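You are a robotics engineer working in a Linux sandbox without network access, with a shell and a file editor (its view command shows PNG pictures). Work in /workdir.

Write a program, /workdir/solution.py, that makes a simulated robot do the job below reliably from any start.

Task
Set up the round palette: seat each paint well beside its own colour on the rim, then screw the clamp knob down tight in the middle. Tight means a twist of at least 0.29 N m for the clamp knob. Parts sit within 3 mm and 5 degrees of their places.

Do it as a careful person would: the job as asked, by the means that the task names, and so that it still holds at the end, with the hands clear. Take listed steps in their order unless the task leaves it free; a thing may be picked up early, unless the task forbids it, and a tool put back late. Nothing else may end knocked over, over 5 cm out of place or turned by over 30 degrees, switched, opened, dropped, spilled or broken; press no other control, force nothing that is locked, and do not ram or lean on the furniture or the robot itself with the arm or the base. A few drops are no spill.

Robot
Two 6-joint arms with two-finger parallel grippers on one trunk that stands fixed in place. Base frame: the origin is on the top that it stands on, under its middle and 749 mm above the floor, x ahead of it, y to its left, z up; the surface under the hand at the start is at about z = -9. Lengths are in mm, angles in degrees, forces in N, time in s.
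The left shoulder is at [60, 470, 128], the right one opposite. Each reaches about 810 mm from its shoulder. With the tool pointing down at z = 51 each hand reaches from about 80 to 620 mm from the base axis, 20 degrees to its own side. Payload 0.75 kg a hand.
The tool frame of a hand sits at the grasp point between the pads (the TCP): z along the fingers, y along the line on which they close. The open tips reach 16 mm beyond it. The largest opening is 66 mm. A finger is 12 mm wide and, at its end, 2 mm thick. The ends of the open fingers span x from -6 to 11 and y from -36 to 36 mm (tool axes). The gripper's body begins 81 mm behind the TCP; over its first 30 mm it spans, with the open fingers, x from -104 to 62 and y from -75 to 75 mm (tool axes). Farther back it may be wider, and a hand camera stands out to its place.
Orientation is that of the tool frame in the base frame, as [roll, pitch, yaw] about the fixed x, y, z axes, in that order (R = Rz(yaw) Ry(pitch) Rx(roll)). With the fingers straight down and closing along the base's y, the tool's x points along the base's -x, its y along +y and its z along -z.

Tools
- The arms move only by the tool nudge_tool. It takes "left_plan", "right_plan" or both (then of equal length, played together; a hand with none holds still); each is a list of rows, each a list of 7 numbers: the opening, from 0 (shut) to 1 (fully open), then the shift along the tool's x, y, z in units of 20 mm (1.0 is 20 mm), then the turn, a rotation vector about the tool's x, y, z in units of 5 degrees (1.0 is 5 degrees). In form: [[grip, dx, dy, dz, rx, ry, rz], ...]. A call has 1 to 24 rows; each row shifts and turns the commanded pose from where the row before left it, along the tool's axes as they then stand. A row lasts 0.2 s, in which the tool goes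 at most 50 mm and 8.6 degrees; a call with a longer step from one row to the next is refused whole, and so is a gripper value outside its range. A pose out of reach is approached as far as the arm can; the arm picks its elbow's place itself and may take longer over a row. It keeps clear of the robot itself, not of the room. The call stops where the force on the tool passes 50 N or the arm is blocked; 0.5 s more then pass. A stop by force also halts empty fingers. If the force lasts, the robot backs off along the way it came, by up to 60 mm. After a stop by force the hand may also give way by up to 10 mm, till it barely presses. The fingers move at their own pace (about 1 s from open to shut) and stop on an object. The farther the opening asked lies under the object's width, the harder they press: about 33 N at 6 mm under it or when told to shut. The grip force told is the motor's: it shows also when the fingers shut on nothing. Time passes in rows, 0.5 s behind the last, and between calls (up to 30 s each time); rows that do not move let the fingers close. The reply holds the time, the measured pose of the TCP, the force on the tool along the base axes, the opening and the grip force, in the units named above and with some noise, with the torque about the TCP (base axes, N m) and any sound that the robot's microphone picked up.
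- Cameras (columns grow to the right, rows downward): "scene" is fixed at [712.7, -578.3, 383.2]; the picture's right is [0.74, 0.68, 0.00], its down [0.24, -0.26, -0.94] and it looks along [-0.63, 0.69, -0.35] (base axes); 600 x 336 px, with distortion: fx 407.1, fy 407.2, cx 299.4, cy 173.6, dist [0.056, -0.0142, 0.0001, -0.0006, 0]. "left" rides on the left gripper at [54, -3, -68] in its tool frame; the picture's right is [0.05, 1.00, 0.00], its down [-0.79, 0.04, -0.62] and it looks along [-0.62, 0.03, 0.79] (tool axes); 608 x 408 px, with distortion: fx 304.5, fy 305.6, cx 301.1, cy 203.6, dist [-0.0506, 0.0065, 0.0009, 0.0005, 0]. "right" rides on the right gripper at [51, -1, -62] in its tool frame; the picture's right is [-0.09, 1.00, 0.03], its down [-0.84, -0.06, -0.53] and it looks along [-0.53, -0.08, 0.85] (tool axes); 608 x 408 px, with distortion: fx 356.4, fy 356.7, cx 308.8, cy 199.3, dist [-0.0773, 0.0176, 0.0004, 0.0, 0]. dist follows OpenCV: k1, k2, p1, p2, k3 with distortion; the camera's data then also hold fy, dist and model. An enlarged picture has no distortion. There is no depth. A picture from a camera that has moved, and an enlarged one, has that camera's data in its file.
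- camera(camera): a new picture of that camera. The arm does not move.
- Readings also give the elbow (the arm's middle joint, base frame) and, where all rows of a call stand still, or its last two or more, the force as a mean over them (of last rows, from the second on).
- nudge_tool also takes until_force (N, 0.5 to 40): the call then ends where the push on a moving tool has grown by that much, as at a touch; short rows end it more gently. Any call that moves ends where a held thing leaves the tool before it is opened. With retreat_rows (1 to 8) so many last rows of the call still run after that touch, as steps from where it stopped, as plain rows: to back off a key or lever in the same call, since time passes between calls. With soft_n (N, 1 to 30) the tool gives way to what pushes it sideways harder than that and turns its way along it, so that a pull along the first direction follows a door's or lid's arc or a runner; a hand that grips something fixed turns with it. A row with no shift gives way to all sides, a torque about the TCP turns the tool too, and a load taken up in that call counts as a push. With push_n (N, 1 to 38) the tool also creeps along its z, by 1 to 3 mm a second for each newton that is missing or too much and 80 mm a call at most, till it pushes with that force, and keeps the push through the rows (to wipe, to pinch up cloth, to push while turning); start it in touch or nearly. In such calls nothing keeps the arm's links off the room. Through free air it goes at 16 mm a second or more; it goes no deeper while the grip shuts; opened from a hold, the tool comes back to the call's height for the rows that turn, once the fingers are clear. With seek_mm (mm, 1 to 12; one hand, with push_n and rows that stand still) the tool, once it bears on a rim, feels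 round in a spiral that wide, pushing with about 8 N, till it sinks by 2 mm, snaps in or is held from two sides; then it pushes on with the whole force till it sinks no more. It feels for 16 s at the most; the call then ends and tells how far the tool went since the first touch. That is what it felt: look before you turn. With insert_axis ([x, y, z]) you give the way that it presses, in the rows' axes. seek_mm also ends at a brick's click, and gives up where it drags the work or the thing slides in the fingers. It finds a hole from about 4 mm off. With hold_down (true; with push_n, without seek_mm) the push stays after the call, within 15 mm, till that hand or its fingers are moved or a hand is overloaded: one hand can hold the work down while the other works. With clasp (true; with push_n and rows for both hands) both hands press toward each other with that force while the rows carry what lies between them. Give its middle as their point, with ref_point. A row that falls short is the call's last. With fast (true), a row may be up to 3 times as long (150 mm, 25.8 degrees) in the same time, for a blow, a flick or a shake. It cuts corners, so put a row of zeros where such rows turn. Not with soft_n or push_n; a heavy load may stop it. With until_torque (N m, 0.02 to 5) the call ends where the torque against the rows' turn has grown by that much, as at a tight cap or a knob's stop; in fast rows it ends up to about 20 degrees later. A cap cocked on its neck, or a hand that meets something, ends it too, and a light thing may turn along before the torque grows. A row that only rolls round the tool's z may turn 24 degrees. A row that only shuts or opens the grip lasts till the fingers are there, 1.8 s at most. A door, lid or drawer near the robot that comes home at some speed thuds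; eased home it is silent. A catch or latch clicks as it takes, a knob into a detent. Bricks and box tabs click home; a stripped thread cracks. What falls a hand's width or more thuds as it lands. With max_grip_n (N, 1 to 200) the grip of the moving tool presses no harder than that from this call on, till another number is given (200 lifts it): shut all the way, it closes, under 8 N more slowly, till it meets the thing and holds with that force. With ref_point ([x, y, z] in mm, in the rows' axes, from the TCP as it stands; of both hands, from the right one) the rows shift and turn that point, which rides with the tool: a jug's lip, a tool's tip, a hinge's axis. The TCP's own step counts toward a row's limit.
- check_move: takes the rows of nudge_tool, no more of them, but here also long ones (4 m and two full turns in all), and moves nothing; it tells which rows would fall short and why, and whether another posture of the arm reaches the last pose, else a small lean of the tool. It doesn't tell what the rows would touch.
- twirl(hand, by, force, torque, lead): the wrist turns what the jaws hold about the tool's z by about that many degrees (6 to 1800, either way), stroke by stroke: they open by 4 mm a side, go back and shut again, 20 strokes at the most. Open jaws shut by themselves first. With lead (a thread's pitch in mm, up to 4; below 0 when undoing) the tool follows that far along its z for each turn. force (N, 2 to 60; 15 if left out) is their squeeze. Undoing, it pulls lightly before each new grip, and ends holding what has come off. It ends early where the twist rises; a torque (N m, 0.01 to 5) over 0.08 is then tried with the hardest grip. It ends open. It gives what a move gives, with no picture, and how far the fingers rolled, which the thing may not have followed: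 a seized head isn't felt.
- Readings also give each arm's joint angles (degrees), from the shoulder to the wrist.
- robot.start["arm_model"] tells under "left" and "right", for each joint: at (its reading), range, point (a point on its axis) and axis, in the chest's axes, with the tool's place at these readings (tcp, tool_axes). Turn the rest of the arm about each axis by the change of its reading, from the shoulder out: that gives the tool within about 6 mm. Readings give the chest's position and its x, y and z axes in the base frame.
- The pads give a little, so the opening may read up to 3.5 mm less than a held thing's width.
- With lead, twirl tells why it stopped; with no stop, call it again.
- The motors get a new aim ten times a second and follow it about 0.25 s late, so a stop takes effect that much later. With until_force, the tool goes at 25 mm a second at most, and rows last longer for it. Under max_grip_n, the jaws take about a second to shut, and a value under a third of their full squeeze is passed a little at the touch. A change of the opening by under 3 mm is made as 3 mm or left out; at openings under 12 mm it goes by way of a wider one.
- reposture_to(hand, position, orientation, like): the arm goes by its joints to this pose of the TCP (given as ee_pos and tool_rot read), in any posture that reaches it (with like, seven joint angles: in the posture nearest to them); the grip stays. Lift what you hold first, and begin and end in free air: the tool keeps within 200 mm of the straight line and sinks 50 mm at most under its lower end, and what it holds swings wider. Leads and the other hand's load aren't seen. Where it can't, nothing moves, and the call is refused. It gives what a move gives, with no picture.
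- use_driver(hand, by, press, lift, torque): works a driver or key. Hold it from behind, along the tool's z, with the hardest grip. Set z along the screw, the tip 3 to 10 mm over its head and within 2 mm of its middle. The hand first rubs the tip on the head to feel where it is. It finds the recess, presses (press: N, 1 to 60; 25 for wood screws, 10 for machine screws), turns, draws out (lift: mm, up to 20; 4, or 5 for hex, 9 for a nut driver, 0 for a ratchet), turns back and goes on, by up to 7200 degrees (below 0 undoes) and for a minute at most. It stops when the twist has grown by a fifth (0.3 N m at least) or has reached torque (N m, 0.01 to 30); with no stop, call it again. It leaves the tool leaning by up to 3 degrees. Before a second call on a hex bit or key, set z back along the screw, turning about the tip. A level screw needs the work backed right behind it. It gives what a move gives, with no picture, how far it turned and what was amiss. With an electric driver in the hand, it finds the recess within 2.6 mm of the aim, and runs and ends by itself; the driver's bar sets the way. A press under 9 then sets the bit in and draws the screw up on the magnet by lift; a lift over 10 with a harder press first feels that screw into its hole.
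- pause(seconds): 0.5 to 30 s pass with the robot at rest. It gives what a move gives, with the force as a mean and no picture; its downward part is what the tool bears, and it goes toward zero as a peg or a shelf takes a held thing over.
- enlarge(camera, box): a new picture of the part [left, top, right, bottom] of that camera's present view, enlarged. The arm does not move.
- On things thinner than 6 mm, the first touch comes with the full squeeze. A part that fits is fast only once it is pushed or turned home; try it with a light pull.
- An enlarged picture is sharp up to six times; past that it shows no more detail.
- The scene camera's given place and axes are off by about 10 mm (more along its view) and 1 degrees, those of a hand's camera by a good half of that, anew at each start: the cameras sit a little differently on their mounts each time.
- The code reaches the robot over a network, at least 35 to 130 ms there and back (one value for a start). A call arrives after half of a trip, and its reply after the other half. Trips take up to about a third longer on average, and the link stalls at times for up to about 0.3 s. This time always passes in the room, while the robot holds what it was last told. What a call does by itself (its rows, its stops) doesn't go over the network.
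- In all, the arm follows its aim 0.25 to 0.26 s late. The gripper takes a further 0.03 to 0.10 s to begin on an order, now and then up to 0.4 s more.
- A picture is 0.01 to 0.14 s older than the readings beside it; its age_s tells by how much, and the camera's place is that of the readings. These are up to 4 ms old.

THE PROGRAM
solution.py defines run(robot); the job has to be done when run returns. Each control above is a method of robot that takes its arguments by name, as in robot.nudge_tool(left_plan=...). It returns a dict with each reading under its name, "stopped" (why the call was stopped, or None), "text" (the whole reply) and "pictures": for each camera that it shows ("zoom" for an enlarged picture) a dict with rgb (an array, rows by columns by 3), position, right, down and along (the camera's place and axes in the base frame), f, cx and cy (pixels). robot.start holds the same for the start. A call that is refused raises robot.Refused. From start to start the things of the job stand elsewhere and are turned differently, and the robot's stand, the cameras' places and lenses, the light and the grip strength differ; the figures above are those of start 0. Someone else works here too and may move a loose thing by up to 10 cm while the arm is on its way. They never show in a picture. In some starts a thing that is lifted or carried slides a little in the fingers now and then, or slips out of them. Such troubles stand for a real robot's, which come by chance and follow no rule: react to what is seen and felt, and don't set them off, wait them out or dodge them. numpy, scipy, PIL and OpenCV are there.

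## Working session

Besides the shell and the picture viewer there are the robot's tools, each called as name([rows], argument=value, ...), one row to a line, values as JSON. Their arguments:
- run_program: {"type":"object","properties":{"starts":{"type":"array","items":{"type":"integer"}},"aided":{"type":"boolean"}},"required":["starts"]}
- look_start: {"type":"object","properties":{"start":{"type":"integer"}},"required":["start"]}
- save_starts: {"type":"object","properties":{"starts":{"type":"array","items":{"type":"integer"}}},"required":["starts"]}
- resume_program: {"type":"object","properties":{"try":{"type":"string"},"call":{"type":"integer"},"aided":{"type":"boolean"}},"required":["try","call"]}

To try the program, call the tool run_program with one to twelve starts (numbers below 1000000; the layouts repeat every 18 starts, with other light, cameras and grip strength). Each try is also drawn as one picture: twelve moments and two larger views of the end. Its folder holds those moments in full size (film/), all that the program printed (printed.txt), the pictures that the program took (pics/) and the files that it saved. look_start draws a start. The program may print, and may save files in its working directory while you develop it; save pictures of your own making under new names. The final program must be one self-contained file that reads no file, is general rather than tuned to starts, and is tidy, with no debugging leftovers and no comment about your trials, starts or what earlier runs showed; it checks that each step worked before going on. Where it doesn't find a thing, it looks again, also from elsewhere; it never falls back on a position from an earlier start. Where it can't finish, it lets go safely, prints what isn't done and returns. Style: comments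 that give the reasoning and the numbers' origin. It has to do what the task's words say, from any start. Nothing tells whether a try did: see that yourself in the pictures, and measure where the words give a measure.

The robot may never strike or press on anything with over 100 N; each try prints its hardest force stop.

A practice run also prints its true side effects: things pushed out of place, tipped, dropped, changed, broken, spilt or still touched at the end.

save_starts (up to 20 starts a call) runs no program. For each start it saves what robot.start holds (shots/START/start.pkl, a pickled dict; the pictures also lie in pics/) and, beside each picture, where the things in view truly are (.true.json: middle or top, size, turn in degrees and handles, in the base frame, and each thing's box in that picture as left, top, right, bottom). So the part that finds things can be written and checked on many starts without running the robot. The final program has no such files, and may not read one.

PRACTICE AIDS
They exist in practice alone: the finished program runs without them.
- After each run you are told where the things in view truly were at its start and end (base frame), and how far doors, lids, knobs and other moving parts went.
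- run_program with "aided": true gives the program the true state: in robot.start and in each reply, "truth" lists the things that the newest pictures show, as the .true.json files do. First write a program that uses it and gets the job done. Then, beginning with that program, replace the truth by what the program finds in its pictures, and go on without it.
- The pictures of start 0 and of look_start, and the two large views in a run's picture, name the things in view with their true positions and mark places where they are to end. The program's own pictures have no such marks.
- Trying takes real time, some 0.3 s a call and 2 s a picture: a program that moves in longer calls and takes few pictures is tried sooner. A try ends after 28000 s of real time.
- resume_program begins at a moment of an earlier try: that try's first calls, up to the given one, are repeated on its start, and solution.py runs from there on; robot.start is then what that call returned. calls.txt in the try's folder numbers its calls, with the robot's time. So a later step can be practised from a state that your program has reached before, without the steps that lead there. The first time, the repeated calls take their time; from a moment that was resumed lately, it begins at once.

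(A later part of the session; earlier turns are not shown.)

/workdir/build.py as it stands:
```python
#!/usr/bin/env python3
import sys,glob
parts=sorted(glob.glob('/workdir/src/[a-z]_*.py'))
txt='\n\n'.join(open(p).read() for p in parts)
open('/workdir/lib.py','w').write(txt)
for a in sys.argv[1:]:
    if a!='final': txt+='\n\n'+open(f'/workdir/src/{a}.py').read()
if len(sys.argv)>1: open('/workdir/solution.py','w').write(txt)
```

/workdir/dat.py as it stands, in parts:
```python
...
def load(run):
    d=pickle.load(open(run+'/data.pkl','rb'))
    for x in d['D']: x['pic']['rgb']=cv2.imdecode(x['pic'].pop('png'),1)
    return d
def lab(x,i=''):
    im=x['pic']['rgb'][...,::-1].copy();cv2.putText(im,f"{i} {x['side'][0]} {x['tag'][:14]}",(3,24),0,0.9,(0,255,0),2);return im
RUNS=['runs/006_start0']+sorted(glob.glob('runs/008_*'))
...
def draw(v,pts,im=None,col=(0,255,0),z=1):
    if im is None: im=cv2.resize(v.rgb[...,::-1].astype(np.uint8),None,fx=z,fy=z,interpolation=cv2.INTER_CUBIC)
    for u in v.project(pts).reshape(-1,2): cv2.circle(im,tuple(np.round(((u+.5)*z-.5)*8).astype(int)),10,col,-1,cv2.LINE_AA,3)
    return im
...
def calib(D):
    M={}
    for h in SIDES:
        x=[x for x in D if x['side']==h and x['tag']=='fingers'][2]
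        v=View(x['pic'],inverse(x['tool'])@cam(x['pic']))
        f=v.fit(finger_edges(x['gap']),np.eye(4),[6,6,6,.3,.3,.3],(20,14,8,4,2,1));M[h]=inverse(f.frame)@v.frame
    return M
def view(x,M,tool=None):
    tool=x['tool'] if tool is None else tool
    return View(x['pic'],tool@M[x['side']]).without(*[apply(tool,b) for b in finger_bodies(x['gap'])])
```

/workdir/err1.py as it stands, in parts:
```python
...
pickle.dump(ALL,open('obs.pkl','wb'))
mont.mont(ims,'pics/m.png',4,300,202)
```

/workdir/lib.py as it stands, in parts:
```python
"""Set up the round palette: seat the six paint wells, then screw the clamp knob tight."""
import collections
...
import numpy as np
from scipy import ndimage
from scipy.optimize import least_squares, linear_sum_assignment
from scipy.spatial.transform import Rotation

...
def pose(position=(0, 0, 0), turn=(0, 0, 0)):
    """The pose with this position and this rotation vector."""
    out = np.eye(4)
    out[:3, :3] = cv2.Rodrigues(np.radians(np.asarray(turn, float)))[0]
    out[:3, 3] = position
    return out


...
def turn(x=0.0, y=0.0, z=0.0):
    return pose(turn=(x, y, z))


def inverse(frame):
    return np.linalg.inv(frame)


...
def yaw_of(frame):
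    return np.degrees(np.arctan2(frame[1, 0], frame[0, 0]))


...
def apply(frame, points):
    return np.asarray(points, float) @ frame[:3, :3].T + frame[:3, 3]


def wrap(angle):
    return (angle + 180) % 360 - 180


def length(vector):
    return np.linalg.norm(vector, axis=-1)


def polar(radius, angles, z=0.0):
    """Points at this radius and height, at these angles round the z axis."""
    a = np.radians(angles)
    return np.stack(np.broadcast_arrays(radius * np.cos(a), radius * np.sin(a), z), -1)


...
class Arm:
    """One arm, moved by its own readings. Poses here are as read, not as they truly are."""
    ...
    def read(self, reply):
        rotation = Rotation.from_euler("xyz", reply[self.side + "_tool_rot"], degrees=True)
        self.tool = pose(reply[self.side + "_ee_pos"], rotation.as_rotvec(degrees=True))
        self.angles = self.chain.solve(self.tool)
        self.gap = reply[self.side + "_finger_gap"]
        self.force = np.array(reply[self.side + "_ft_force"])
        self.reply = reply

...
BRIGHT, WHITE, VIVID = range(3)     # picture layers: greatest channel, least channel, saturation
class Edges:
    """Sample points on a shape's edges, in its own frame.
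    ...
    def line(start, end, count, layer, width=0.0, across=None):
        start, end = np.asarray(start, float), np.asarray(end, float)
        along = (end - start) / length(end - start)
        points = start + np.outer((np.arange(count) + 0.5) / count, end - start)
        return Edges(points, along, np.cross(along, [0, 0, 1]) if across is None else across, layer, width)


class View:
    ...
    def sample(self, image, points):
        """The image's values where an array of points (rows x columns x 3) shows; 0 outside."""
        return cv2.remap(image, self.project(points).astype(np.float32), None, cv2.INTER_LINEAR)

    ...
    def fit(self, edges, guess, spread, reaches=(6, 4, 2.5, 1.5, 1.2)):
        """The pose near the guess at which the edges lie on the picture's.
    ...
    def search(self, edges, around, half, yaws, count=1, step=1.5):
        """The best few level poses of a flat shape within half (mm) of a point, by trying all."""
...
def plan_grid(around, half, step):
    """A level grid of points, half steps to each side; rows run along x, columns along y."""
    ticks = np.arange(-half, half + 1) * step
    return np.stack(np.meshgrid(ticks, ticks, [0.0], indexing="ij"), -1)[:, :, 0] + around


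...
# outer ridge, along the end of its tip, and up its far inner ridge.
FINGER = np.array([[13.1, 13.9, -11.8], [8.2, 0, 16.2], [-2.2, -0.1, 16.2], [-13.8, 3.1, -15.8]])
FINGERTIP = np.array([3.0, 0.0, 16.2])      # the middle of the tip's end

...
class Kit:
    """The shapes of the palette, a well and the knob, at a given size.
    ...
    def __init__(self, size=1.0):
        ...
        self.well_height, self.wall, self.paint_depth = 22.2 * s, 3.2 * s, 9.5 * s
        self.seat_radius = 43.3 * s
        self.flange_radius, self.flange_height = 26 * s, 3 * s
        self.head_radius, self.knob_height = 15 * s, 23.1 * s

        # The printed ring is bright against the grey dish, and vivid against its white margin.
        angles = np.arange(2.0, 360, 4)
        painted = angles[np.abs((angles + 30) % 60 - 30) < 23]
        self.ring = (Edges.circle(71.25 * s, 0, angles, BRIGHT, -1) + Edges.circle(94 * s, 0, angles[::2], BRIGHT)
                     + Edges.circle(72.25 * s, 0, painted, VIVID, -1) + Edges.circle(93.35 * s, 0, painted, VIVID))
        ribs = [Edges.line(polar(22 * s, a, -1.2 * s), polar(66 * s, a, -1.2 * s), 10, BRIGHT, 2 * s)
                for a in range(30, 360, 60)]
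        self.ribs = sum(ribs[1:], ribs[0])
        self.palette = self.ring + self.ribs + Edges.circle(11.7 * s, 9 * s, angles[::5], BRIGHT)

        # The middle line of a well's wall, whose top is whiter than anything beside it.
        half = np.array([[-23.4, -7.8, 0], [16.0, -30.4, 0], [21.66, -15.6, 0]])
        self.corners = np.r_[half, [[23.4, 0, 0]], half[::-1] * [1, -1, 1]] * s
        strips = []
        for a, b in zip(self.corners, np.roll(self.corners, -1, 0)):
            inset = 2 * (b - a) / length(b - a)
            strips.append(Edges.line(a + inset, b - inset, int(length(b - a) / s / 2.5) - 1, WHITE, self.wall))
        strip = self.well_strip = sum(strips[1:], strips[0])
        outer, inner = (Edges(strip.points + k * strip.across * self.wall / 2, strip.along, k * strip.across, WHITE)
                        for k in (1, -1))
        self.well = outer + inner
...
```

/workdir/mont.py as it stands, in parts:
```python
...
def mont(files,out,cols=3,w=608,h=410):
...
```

```bash
cd /workdir
python3 - <<'E'
s=open('src/d_shapes.py').read()
s=s.replace("71.25 * s","70.7 * s").replace("94 * s","93.25 * s").replace("72.25 * s","71.65 * s").replace("93.35 * s","92.6 * s")
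s=s.replace("[[13.1, 13.9, -11.8], [8.2, 0, 16.2], [-2.2, -0.1, 16.2], [-13.8, 3.1, -15.8]]","[[13.4, 13.9, -11.8], [8.5, 0, 16.2], [-1.9, -0.1, 16.2], [-13.5, 3.1, -15.8]]").replace("[3.0, 0.0, 16.2]","[3.3, 0.0, 16.2]")
s=s.replace("[[-23.4, -7.8, 0], [16.0, -30.4, 0], [21.66, -15.6, 0]]","[[-23.27, -7.73, 0], [15.93, -30.23, 0], [21.54, -15.5, 0]]").replace("[[23.4, 0, 0]]","[[23.27, 0, 0]]")
s=s.replace('''        self.ribs = sum(ribs[1:], ribs[0])
        self.palette = self.ring + self.ribs + Edges.circle(11.7 * s, 9 * s, angles[::5], BRIGHT)
''','''        gaps = [Edges.line(polar(73 * s, a + k * 4.7), polar(91 * s, a + k * 4.7), 3, VIVID, across=polar(k, a - 90))
                for a in range(30, 360, 60) for k in (-1, 1)]
        self.palette = sum(ribs + gaps, self.ring + Edges.circle(11.6 * s, 9 * s, angles[::5], BRIGHT))
''')
s+='''
    def knob(self, eye):
        """The knob's dark outline as seen from this point of its own frame."""
        angles = np.arange(0.0, 360, 5)
        low, high = 0.5, self.knob_height - 1.2 * self.size     # both edges are chamfered
        parts = []
        for radius, near_z, far_z in ((self.flange_radius, low, self.flange_height), (self.head_radius, high, high)):
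            near = polar(1, angles) @ eye > radius
            parts.append(Edges.circle(radius, np.where(near, near_z, far_z), angles, BRIGHT, -1))
        flange, head = parts

        def radius_at(points, z):       # how far from the axis the line of sight passes at height z
            return length((eye + (points - eye) * ((z - eye[2]) / (points[:, 2] - eye[2]))[:, None])[:, :2])

        return (flange[np.minimum(radius_at(flange.points, high), radius_at(flange.points, high / 2))
                       > self.head_radius + 1]
                + head[radius_at(head.points, self.flange_height) > self.flange_radius + 1])
'''
open('src/d_shapes.py','w').write(s)
s=open('src/a_head.py').read()
s=s.replace("from scipy import ndimage\n","").replace("from scipy.spatial","from scipy.signal import fftconvolve\nfrom scipy.spatial")
open('src/a_head.py','w').write(s)
E
cat > src/e_find.py <<'E'
# ------------------------------------------------------------------------------------------
# Finding the things in a picture
# ------------------------------------------------------------------------------------------

# The paints' hues in degrees, once the light's colour cast is taken out.
PAINTS = {"scarlet": 4, "gamboge": 39, "lemon yellow": 55, "phthalo blue": 208, "ultramarine": 235,
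          "permanent rose": 342}


def chroma(rgb):
    """Colour as a complex number: its angle is the hue and its size the saturation."""
    return rgb @ np.exp(2j * np.pi * np.arange(3) / 3) / (rgb.max(-1) + 1e-6)


def paint_name(colours, whites):
    """The paint that these pixels show, judged against white pixels beside them, or None."""
    if len(colours) < 5 or len(whites) < 3:
        return None
    colour = chroma(np.median(colours, 0) / (np.median(whites, 0) + 1))
    error, name = min((abs(wrap(np.degrees(np.angle(colour)) - hue)), name) for name, hue in PAINTS.items())
    return name if abs(colour) > 0.3 and error < 16 else None


def colours_at(view, points):
    points = points.reshape(1, -1, 3)
    return view.sample(view.rgb, points)[view.sample(view.clear, points) > 0] if points.size else []


def rim_paints(view, kit, palette):
    """The paint on the rim beside each of the six pockets; None where it does not show."""
    def patch(angles):
        return colours_at(view, apply(palette, polar(np.array([[77], [82], [87]]) * kit.size, angles)))

    whites = patch(np.arange(30, 360, 60))
    return [paint_name(patch(60 * k + np.arange(-18, 19, 4)), whites) for k in range(6)]


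def well_paint(view, kit, well):
    """The paint in a well, from the part of it that its own walls do not hide."""
    eye = apply(inverse(well), view.frame[:3, 3])
    points = plan_grid([0, 0, -kit.paint_depth], 10, 3).reshape(-1, 3)
    at_top = points + (eye - points) * kit.paint_depth / (eye[2] + kit.paint_depth)
    strip = kit.well_strip

    def inside(p):
        return np.all(np.einsum("pkd,kd->pk", p[:, None] - strip.points, strip.across) < -3.5, axis=1)

    return paint_name(colours_at(view, apply(well, points[inside(points) & inside(at_top)])),
                      colours_at(view, apply(well, strip.points)))


def find_palette(view, kit, around, half):
    """The palette within half (mm) of a point, with any one of its pockets along x, or None."""
    step = 3.0
    rim = int(kit.radius / step)
    grid = plan_grid(around, int(half / step) + rim, step)
    colour = chroma(view.sample(view.rgb, grid) + 20) * view.sample(view.clear, grid)
    # The rim is a colour wheel: nothing else has a hue that goes once round along a ring.
    place = plan_grid(0, rim, step) @ [1, 1j, 0]
    ring = np.exp(1j * np.angle(place)) * (np.abs(np.abs(place) - 82 * kit.size) < 12)
    score = np.maximum(*(np.abs(fftconvolve(colour, kernel, "same")) for kernel in (ring, ring.conj())))
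    guess = pose(grid[np.unravel_index(score.argmax(), score.shape)])
    guess = view.fit(kit.ring, guess, (15, 15, 20, 3, 3, 0.1), (18, 12, 8, 5, 3)).frame
    # The white gaps between the colours lie beside the ribs.
    circle = apply(guess, polar(np.array([[78], [82], [86]]) * kit.size, np.arange(360)))
    vivid = np.where(view.sample(view.clear, circle), view.sample(view.layers, circle)[..., VIVID], np.nan).mean(0)
    dip = np.minimum(np.roll(vivid, 8), np.roll(vivid, -8)) - (np.roll(vivid, 2) + np.roll(vivid, -2)) / 2
    gap = np.nan_to_num(dip).reshape(6, 60).sum(0).argmax()
    found = view.fit(kit.palette, guess @ turn(z=gap - 30), (10, 10, 20, 3, 3, 3), (4, 2.5, 1.5, 1.2))
    paints = set(rim_paints(view, kit, found.frame)) - {None}
    return found if found.support > 0.45 and len(paints) >= 3 else None


def find_wells(view, kit, around, half):
    """The upright wells within half (mm) of a point, as a dict from paint to fit."""
    wells = {}
    for guess in view.search(kit.well_strip[::2], around, half, np.arange(0, 360, 8), 3 + int(half / 25)):
        if well_paint(view, kit, guess):
            found = view.fit(kit.well_strip, guess, (6, 6, 10, 2, 2, 6), (5, 3))
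            found = view.fit(kit.well, level(found.frame), (6, 6, 6, 1.5, 1.5, 6), (2, 1.5, 1.2))
            paint = well_paint(view, kit, found.frame)
            if paint and found.support > 0.65 and found.shown > 0.55:
                wells[paint] = max(found, wells.get(paint, found), key=lambda f: f.support * f.shown)
    return wells


def fit_knob(view, kit, guess, spread, reaches=(6, 4, 2.5, 1.5, 1.2)):
    return view.fit(kit.knob(apply(inverse(guess), view.frame[:3, 3])), guess, spread, reaches)


def find_knob(view, kit, around, half):
    """The knob within half (mm) of a point, or None: a dark disc with no colour of its own."""
    disc = Edges.circle(kit.flange_radius, 0, np.arange(0, 360, 10), BRIGHT, -1)
    fits = []
    for guess in view.search(disc, around, half, [0], 4 + int(half / 25)):
        found = fit_knob(view, kit, guess, (6, 6, 4, 0.7, 0.7, 0.1))
        inside, outside = (colours_at(view, apply(found.frame, polar(kit.flange_radius * np.c_[radii], range(0, 360, 15))))
                           for radii in ([0.2, 0.5, 0.8], [1.3, 1.6]))
        if found.support > 0.55 and found.shown > 0.6 and len(inside) and len(outside):
            darkness = np.percentile(inside.max(1), 80) / np.median(outside.max(1))
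            if darkness < 1 and np.median(np.abs(chroma(inside + 20))) < 0.25:
                fits.append(found)
    return max(fits, key=lambda f: f.support * f.shown, default=None)
E
cat >> src/a_head.py <<'E'


def level(frame):
    """The same place and yaw, without the tilt."""
    return pose(frame[:3, 3], (0, 0, yaw_of(frame)))
E
./build.py
cat > test1.py <<'E'
from dat import *
import lib,time,sys
H=collections.defaultdict(list);last=[None]
op=lib.paint_name
def pn(c,w):
    n=op(c,w)
    if n: z=chroma(np.median(c,0)/(np.median(w,0)+1));H[(last[0],n)].append((wrap(np.degrees(np.angle(z))-PAINTS[n]),abs(z)))
    return n
lib.paint_name=pn
S=collections.defaultdict(list);bad=[]
for r in RUNS:
    D=load(r)['D'];M=calib(D)
    for i,x in enumerate(D):
        T=x['truth'];t=T['round palette'];K=Kit(t['size'][0]/190);v=view(x,M)
        def vis(t,rad): return v.sample(v.clear,(polar(rad,np.arange(0,360,20))+t['centre'])[None]).mean()*(length(t['centre']-v.frame[:3,3])<520)
        def rep(kind,t,f,rad):
            if f is None:
                if vis(t,rad)>0.9: print('MISS',r[-7:],i,x['tag'],t['name']);bad.append(draw(v,np.array([t['centre']]),lab(x,i)))
            elif length(f.frame[:2,3]-t['centre'][:2])>75: print('FALSE',r[-7:],i,x['tag'],t['name'],f.frame[:3,3],f[1:]);bad.append(draw(v,f.frame[:3,3],lab(x,i)))
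            else: S[kind].append(f.support)
        c=v.frame[:3,3]-v.frame[:3,2]*(v.frame[2,3]-17)/v.frame[2,2]
        if x['tag'] in('survey','palette'):
            last[0]='rim';t0=time.time();f=find_palette(v,Kit(),c,330);S['tp'].append(time.time()-t0);rep('pal',t,f,85)
            if f: S['yaw'].append(abs((yaw_of(f.frame)-t['yaw']+30)%60-30))
        if x['tag']=='survey' or 'paint' in x['tag']:
            last[0]='well';t0=time.time();W=find_wells(v,K,c,330 if x['tag']=='survey' else 130);S['tw'].append(time.time()-t0)
            for n in PAINTS:
                if n in W or x['tag']=='survey' or n in x['tag']: rep('well '+x['tag'][:3],T[n+' paint well'],W.get(n),35)
        if x['tag']=='survey' or 'clamp' in x['tag']:
            f=find_knob(v,K,c-[0,0,18],330 if x['tag']=='survey' else 130);rep('knob '+x['tag'][:3],T['clamp knob'],f,28)
for k,s in S.items(): print(k,len(s),np.percentile(s,[0,10,50,100]))
for k in sorted(H): print(k,np.percentile(np.array(H[k])[:,0],[0,3,50,97,100]),np.percentile(np.array(H[k])[:,1],[0,5,50]))
if bad: mont.mont(bad[:20],'pics/m.png',4,400,270)
E
python3 test1.py
```

```text
MISS start34 23 survey lemon yellow paint well
MISS start34 25 survey lemon yellow paint well
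FALSE _start9 25 survey lemon yellow paint well [ 307.58 -140.2    20.32] (np.float64(0.9824561403508771), 0.9661016949152542)
MISS _start9 26 survey round palette
MISS _start9 27 survey gamboge paint well
tp 195 [0.04 0.06 0.07 0.09]
tw 172 [0.11 0.15 0.17 0.44]
well sur 159 [0.65 0.75 1.   1.  ]
pal 152 [0.55 0.8  0.91 0.98]
yaw 152 [0.03 0.39 1.38 8.62]
knob sur 24 [0.56 0.81 1.   1.  ]
well hig 64 [0.83 0.98 1.   1.  ]
well low 58 [0.72 0.96 0.99 1.  ]
knob hig 9 [0.79 0.82 0.99 1.  ]
knob low 8 [0.78 0.83 0.9  1.  ]
('rim', 'gamboge') [-13.52 -12.2    1.27   7.05   7.89] [0.3  0.32 0.69]
('rim', 'lemon yellow') [-7.9  -6.67  3.54  7.13  8.05] [0.3  0.36 0.61]
('rim', 'permanent rose') [-5.9  -3.77  5.76 10.36 10.68] [0.31 0.46 0.6 ]
('rim', 'phthalo blue') [-7.87 -6.36  1.23 11.51 13.22] [0.33 0.38 0.67]
('rim', 'scarlet') [-10.97  -9.94   5.26  10.96  11.46] [0.43 0.52 0.68]
('rim', 'ultramarine') [-12.62  -9.77   3.55   6.77   7.76] [0.31 0.38 0.71]
('well', 'gamboge') [-14.02  -1.74   2.98   7.74   7.96] [0.31 0.66 0.81]
('well', 'lemon yellow') [-7.96 -7.22  1.1   4.95  7.39] [0.33 0.73 0.87]
('well', 'permanent rose') [-15.55  -7.91   2.54   9.09  10.47] [0.38 0.51 0.64]
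('well', 'phthalo blue') [-15.65 -10.53   4.29  10.01  12.37] [0.31 0.59 0.76]
('well', 'scarlet') [-8.01 -1.64  1.96 10.23 15.67] [0.4  0.58 0.73]
('well', 'ultramarine') [-13.26  -0.27   3.68   8.21  10.84] [0.36 0.57 0.75]
```

```bash
cd /workdir && ls && cat build.py && wc -l src/*.py
```

```text
build.py
dat.py
err1.py
err2.py
err3.py
fing.py
geo0.py
geo1.py
geo2.py
kin.py
lib.py
mont.py
obs.pkl
pics
plot.py
runs
shots
solution.py
src
start0
tab.py
test1.py
#!/usr/bin/env python3
import sys,glob
parts=sorted(glob.glob('/workdir/src/[a-z]_*.py'))
txt='\n\n'.join(open(p).read() for p in parts)
open('/workdir/lib.py','w').write(txt)
for a in sys.argv[1:]:
    if a!='final': txt+='\n\n'+open(f'/workdir/src/{a}.py').read()
if len(sys.argv)>1: open('/workdir/solution.py','w').write(txt)
   76 src/a_head.py
  160 src/b_arm.py
  192 src/c_view.py
   88 src/d_shapes.py
  103 src/e_find.py
   60 src/exp_data.py
   22 src/exp_joint.py
  701 total
```

```bash
cd /workdir && cat src/a_head.py src/b_arm.py
```

```text
"""Set up the round palette: seat the six paint wells, then screw the clamp knob tight."""
import collections
import copy
import functools
import itertools

import cv2
import numpy as np
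from scipy.optimize import least_squares, linear_sum_assignment
from scipy.signal import fftconvolve
from scipy.spatial.transform import Rotation

SIDES = ("left", "right")


class Trouble(Exception):
    """A step did not work; the message says what was seen or felt."""


# ------------------------------------------------------------------------------------------
# Poses: 4 x 4 matrices, lengths in mm, angles in degrees
# ------------------------------------------------------------------------------------------

def pose(position=(0, 0, 0), turn=(0, 0, 0)):
    """The pose with this position and this rotation vector."""
    out = np.eye(4)
    out[:3, :3] = cv2.Rodrigues(np.radians(np.asarray(turn, float)))[0]
    out[:3, 3] = position
    return out


def shift(x=0.0, y=0.0, z=0.0):
    return pose((x, y, z))


def turn(x=0.0, y=0.0, z=0.0):
    return pose(turn=(x, y, z))


def inverse(frame):
    return np.linalg.inv(frame)


def turn_of(frame):
    return Rotation.from_matrix(frame[:3, :3]).as_rotvec(degrees=True)


def yaw_of(frame):
    return np.degrees(np.arctan2(frame[1, 0], frame[0, 0]))


def tilt_of(frame):
    return np.degrees(np.arccos(np.clip(frame[2, 2], -1, 1)))


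def apply(frame, points):
    return np.asarray(points, float) @ frame[:3, :3].T + frame[:3, 3]


def wrap(angle):
    return (angle + 180) % 360 - 180


def length(vector):
    return np.linalg.norm(vector, axis=-1)


def polar(radius, angles, z=0.0):
    """Points at this radius and height, at these angles round the z axis."""
    a = np.radians(angles)
    return np.stack(np.broadcast_arrays(radius * np.cos(a), radius * np.sin(a), z), -1)


def level(frame):
    """The same place and yaw, without the tilt."""
    return pose(frame[:3, 3], (0, 0, yaw_of(frame)))
# ------------------------------------------------------------------------------------------
# The arms
# ------------------------------------------------------------------------------------------

JOINTS = [0, 1, 3, 4, 5, 6]     # the third of the seven readings is a dummy
FULL_GAP = 66.0
# Friction lets each joint trail its command by about this many degrees, either way
# (half the motion that the joint readings lose when a joint reverses).
DEAD_BAND = np.array([0.25, 0.68, 0.35, 0.06, 0.08, 0.3])


class Chain:
    """Kinematics of one arm: a waist, two links in a plane, and a roll-pitch-roll wrist."""

    def __init__(self, model, chest):
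        self.points = np.array(model["point"])[JOINTS] + chest
        self.axes = np.array(model["axis"])[JOINTS]
        self.limits = np.array(model["range"])[JOINTS]
        self.tool = pose(np.array(model["tcp"]) + chest, turn_of(np.array(model["tool_axes"]).T))
        # Restate the model at zero readings, where the arm points straight up.
        links = self.links(-np.array(model["at"])[JOINTS])
        self.points = np.array([apply(f, p) for f, p in zip(links, self.points)])
        self.axes = np.round([f[:3, :3] @ a for f, a in zip(links, self.axes)])
        self.tool = links[-1] @ self.tool
        self.signs = self.axes.sum(1)
        self.shoulder = self.points[1]
        self.upper = self.points[2] - self.points[1]
        self.fore = self.points[4] - self.points[2]
        self.wrist = apply(inverse(self.tool), self.points[4])

    def links(self, angles):
        frames, frame = [], np.eye(4)
        for point, axis, angle in zip(self.points, self.axes, angles):
            joint = pose(turn=axis * angle)
            joint[:3, 3] = point - joint[:3, :3] @ point
            frame = frame @ joint
            frames.append(frame)
        return frames

    def forward(self, angles):
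        return self.links(angles)[-1] @ self.tool

    def spare(self, tool):
        """How many mm the arm could still stretch at this pose of the tool."""
        return length(self.upper) + length(self.fore) - length(apply(tool, self.wrist) - self.shoulder)

    def solve(self, tool):
        """The joint angles for this pose, elbow up; a pose too far off gives a straight arm."""
        to_wrist = apply(tool, self.wrist) - self.shoulder
        a, b, c = length(self.upper), length(self.fore), length(to_wrist)
        bend = np.arccos(np.clip((c * c - a * a - b * b) / (2 * a * b), -1, 1))
        slope = (np.arctan2(length(to_wrist[:2]), to_wrist[2])
                 - np.arctan2(b * np.sin(bend), a + b * np.cos(bend)))
        upper_rest, fore_rest = (np.arctan2(v[0], v[2]) for v in (self.upper, self.fore))
        waist, shoulder, elbow = np.degrees(
            [np.arctan2(to_wrist[1], to_wrist[0]), slope - upper_rest, bend + upper_rest - fore_rest])
        rest = turn(y=-shoulder - elbow) @ turn(z=-waist) @ tool @ inverse(self.tool)
        wrist = Rotation.from_matrix(rest[:3, :3]).as_euler("ZYZ", degrees=True)
        return np.r_[waist, shoulder, elbow, wrist] * self.signs

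    def reaches(self, tool, spare=5.0, margin=3.0):
        angles = self.solve(tool)
        return bool(self.spare(tool) > spare and angles[4] > 15
                    and np.all(angles > self.limits[:, 0] + margin)
                    and np.all(angles < self.limits[:, 1] - margin))


def pointing_down(position, heading, lean=0.0):
    """A tool pose with its camera on the side away from the heading, leaning about its y."""
    return pose(position) @ turn(z=heading) @ turn(y=180 + lean)


def blend(start, end, part):
    """The pose this part of the straight way from start to end."""
    out = start @ pose(turn=part * turn_of(inverse(start) @ end))
    out[:3, 3] += part * (end[:3, 3] - start[:3, 3])
    return out


class Arm:
    """One arm, moved by its own readings. Poses here are as read, not as they truly are."""

    def __init__(self, robot, side):
        self.robot, self.side = robot, side
        self.chain = Chain(robot.start["arm_model"][side], np.array(robot.start["chest position"]))
        self.slack = np.zeros(6)        # how far each joint's command leads its reading
        self.opening = FULL_GAP
        self.read(robot.start)

    def read(self, reply):
        rotation = Rotation.from_euler("xyz", reply[self.side + "_tool_rot"], degrees=True)
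        self.tool = pose(reply[self.side + "_ee_pos"], rotation.as_rotvec(degrees=True))
        self.angles = self.chain.solve(self.tool)
        self.gap = reply[self.side + "_finger_gap"]
        self.force = np.array(reply[self.side + "_ft_force"])
        self.reply = reply

    def rows(self, poses, start):
        """Rows of nudge_tool that lead from the start through these poses."""
        steps = [inverse(a) @ b for a, b in zip([start] + poses, poses)]
        return [[self.opening / FULL_GAP, *(s[:3, 3] / 20).tolist(), *(turn_of(s) / 5).tolist()]
                for s in steps]

    def follow(self, poses, **options):
        """Go through the poses, leading each joint by its dead band. Tells why it stopped."""
        for first in range(0, len(poses), 24):
            before, slack, last, aims = self.angles, self.slack, self.angles, []
            for target in poses[first:first + 24]:
                angles = self.chain.solve(target)
                moves = np.abs(angles - last) > 0.04        # less is noise of the readings
                slack = np.where(moves, np.sign(angles - last) * DEAD_BAND, slack)
                last = np.where(moves, angles, last)
                aims.append(self.chain.forward(last + slack))
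            rows = self.rows(aims, self.chain.forward(before + self.slack))
            self.read(self.robot.nudge_tool(**{self.side + "_plan": rows}, **options))
            # A joint that has just moved sits at the end of its dead band.
            moved = np.abs(self.angles - before) > 0.12
            self.slack = np.where(moved, slack, np.clip(last + slack - self.angles, -DEAD_BAND, DEAD_BAND))
            if self.reply["stopped"]:
                self.slack = np.zeros(6)
                return self.reply["stopped"]
        return None

    def straight(self, start, end, step=30.0):
        count = int(np.ceil(max(length(end[:3, 3] - start[:3, 3]) / step,
                                length(turn_of(inverse(start) @ end)) / 5.5, 1)))
        return [blend(start, end, (k + 1) / count) for k in range(count)]

    def swing(self, start, end, step=30.0):
        """Poses on an arc round the waist; the wrist rolls the way that its range allows."""
        def describe(tool):
            offset = tool[:3, 3] - self.chain.shoulder
            bearing = np.degrees(np.arctan2(offset[1], offset[0]))
            axis = turn(z=-bearing)[:3, :3] @ tool[:3, 2]
            lean = np.cross([0, 0, -1], axis)
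            lean *= np.degrees(np.arccos(min(1.0, -axis[2]))) / (length(lean) + 1e-9)
            roll = yaw_of(pose(turn=-lean) @ turn(z=-bearing) @ tool @ turn(y=180))
            joint = -self.chain.signs[5] * self.chain.solve(tool)[5]
            return np.r_[length(offset[:2]), bearing, offset[2], lean, joint + wrap(roll - joint)]

        def build(v):
            return (pose(self.chain.shoulder + polar(*v[:3])) @ turn(z=v[1]) @ pose(turn=v[3:6])
                    @ turn(z=v[6]) @ turn(y=180))

        a, b = describe(start), describe(end)
        fine = [build(a + (b - a) * part) for part in np.linspace(0, 1, 9)]
        steps = [inverse(p) @ q for p, q in zip(fine, fine[1:])]
        count = int(np.ceil(8 * max(max(length(s[:3, 3]) / step, length(turn_of(s)) / 6.5) for s in steps)))
        return [build(a + (b - a) * (k + 1) / count) for k in range(count)]

    def settle(self, target, within=0.7, tries=3):
        for _ in range(tries):
            error = inverse(self.tool) @ target
            if length(error[:3, 3]) < within and length(turn_of(error)) < within:
                break
            self.follow(self.straight(self.tool, target, 4.0))

    def grip(self, opening, **options):
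        self.opening = opening
        self.read(self.robot.nudge_tool(**{self.side + "_plan": self.rows([self.tool], self.tool)}, **options))
```

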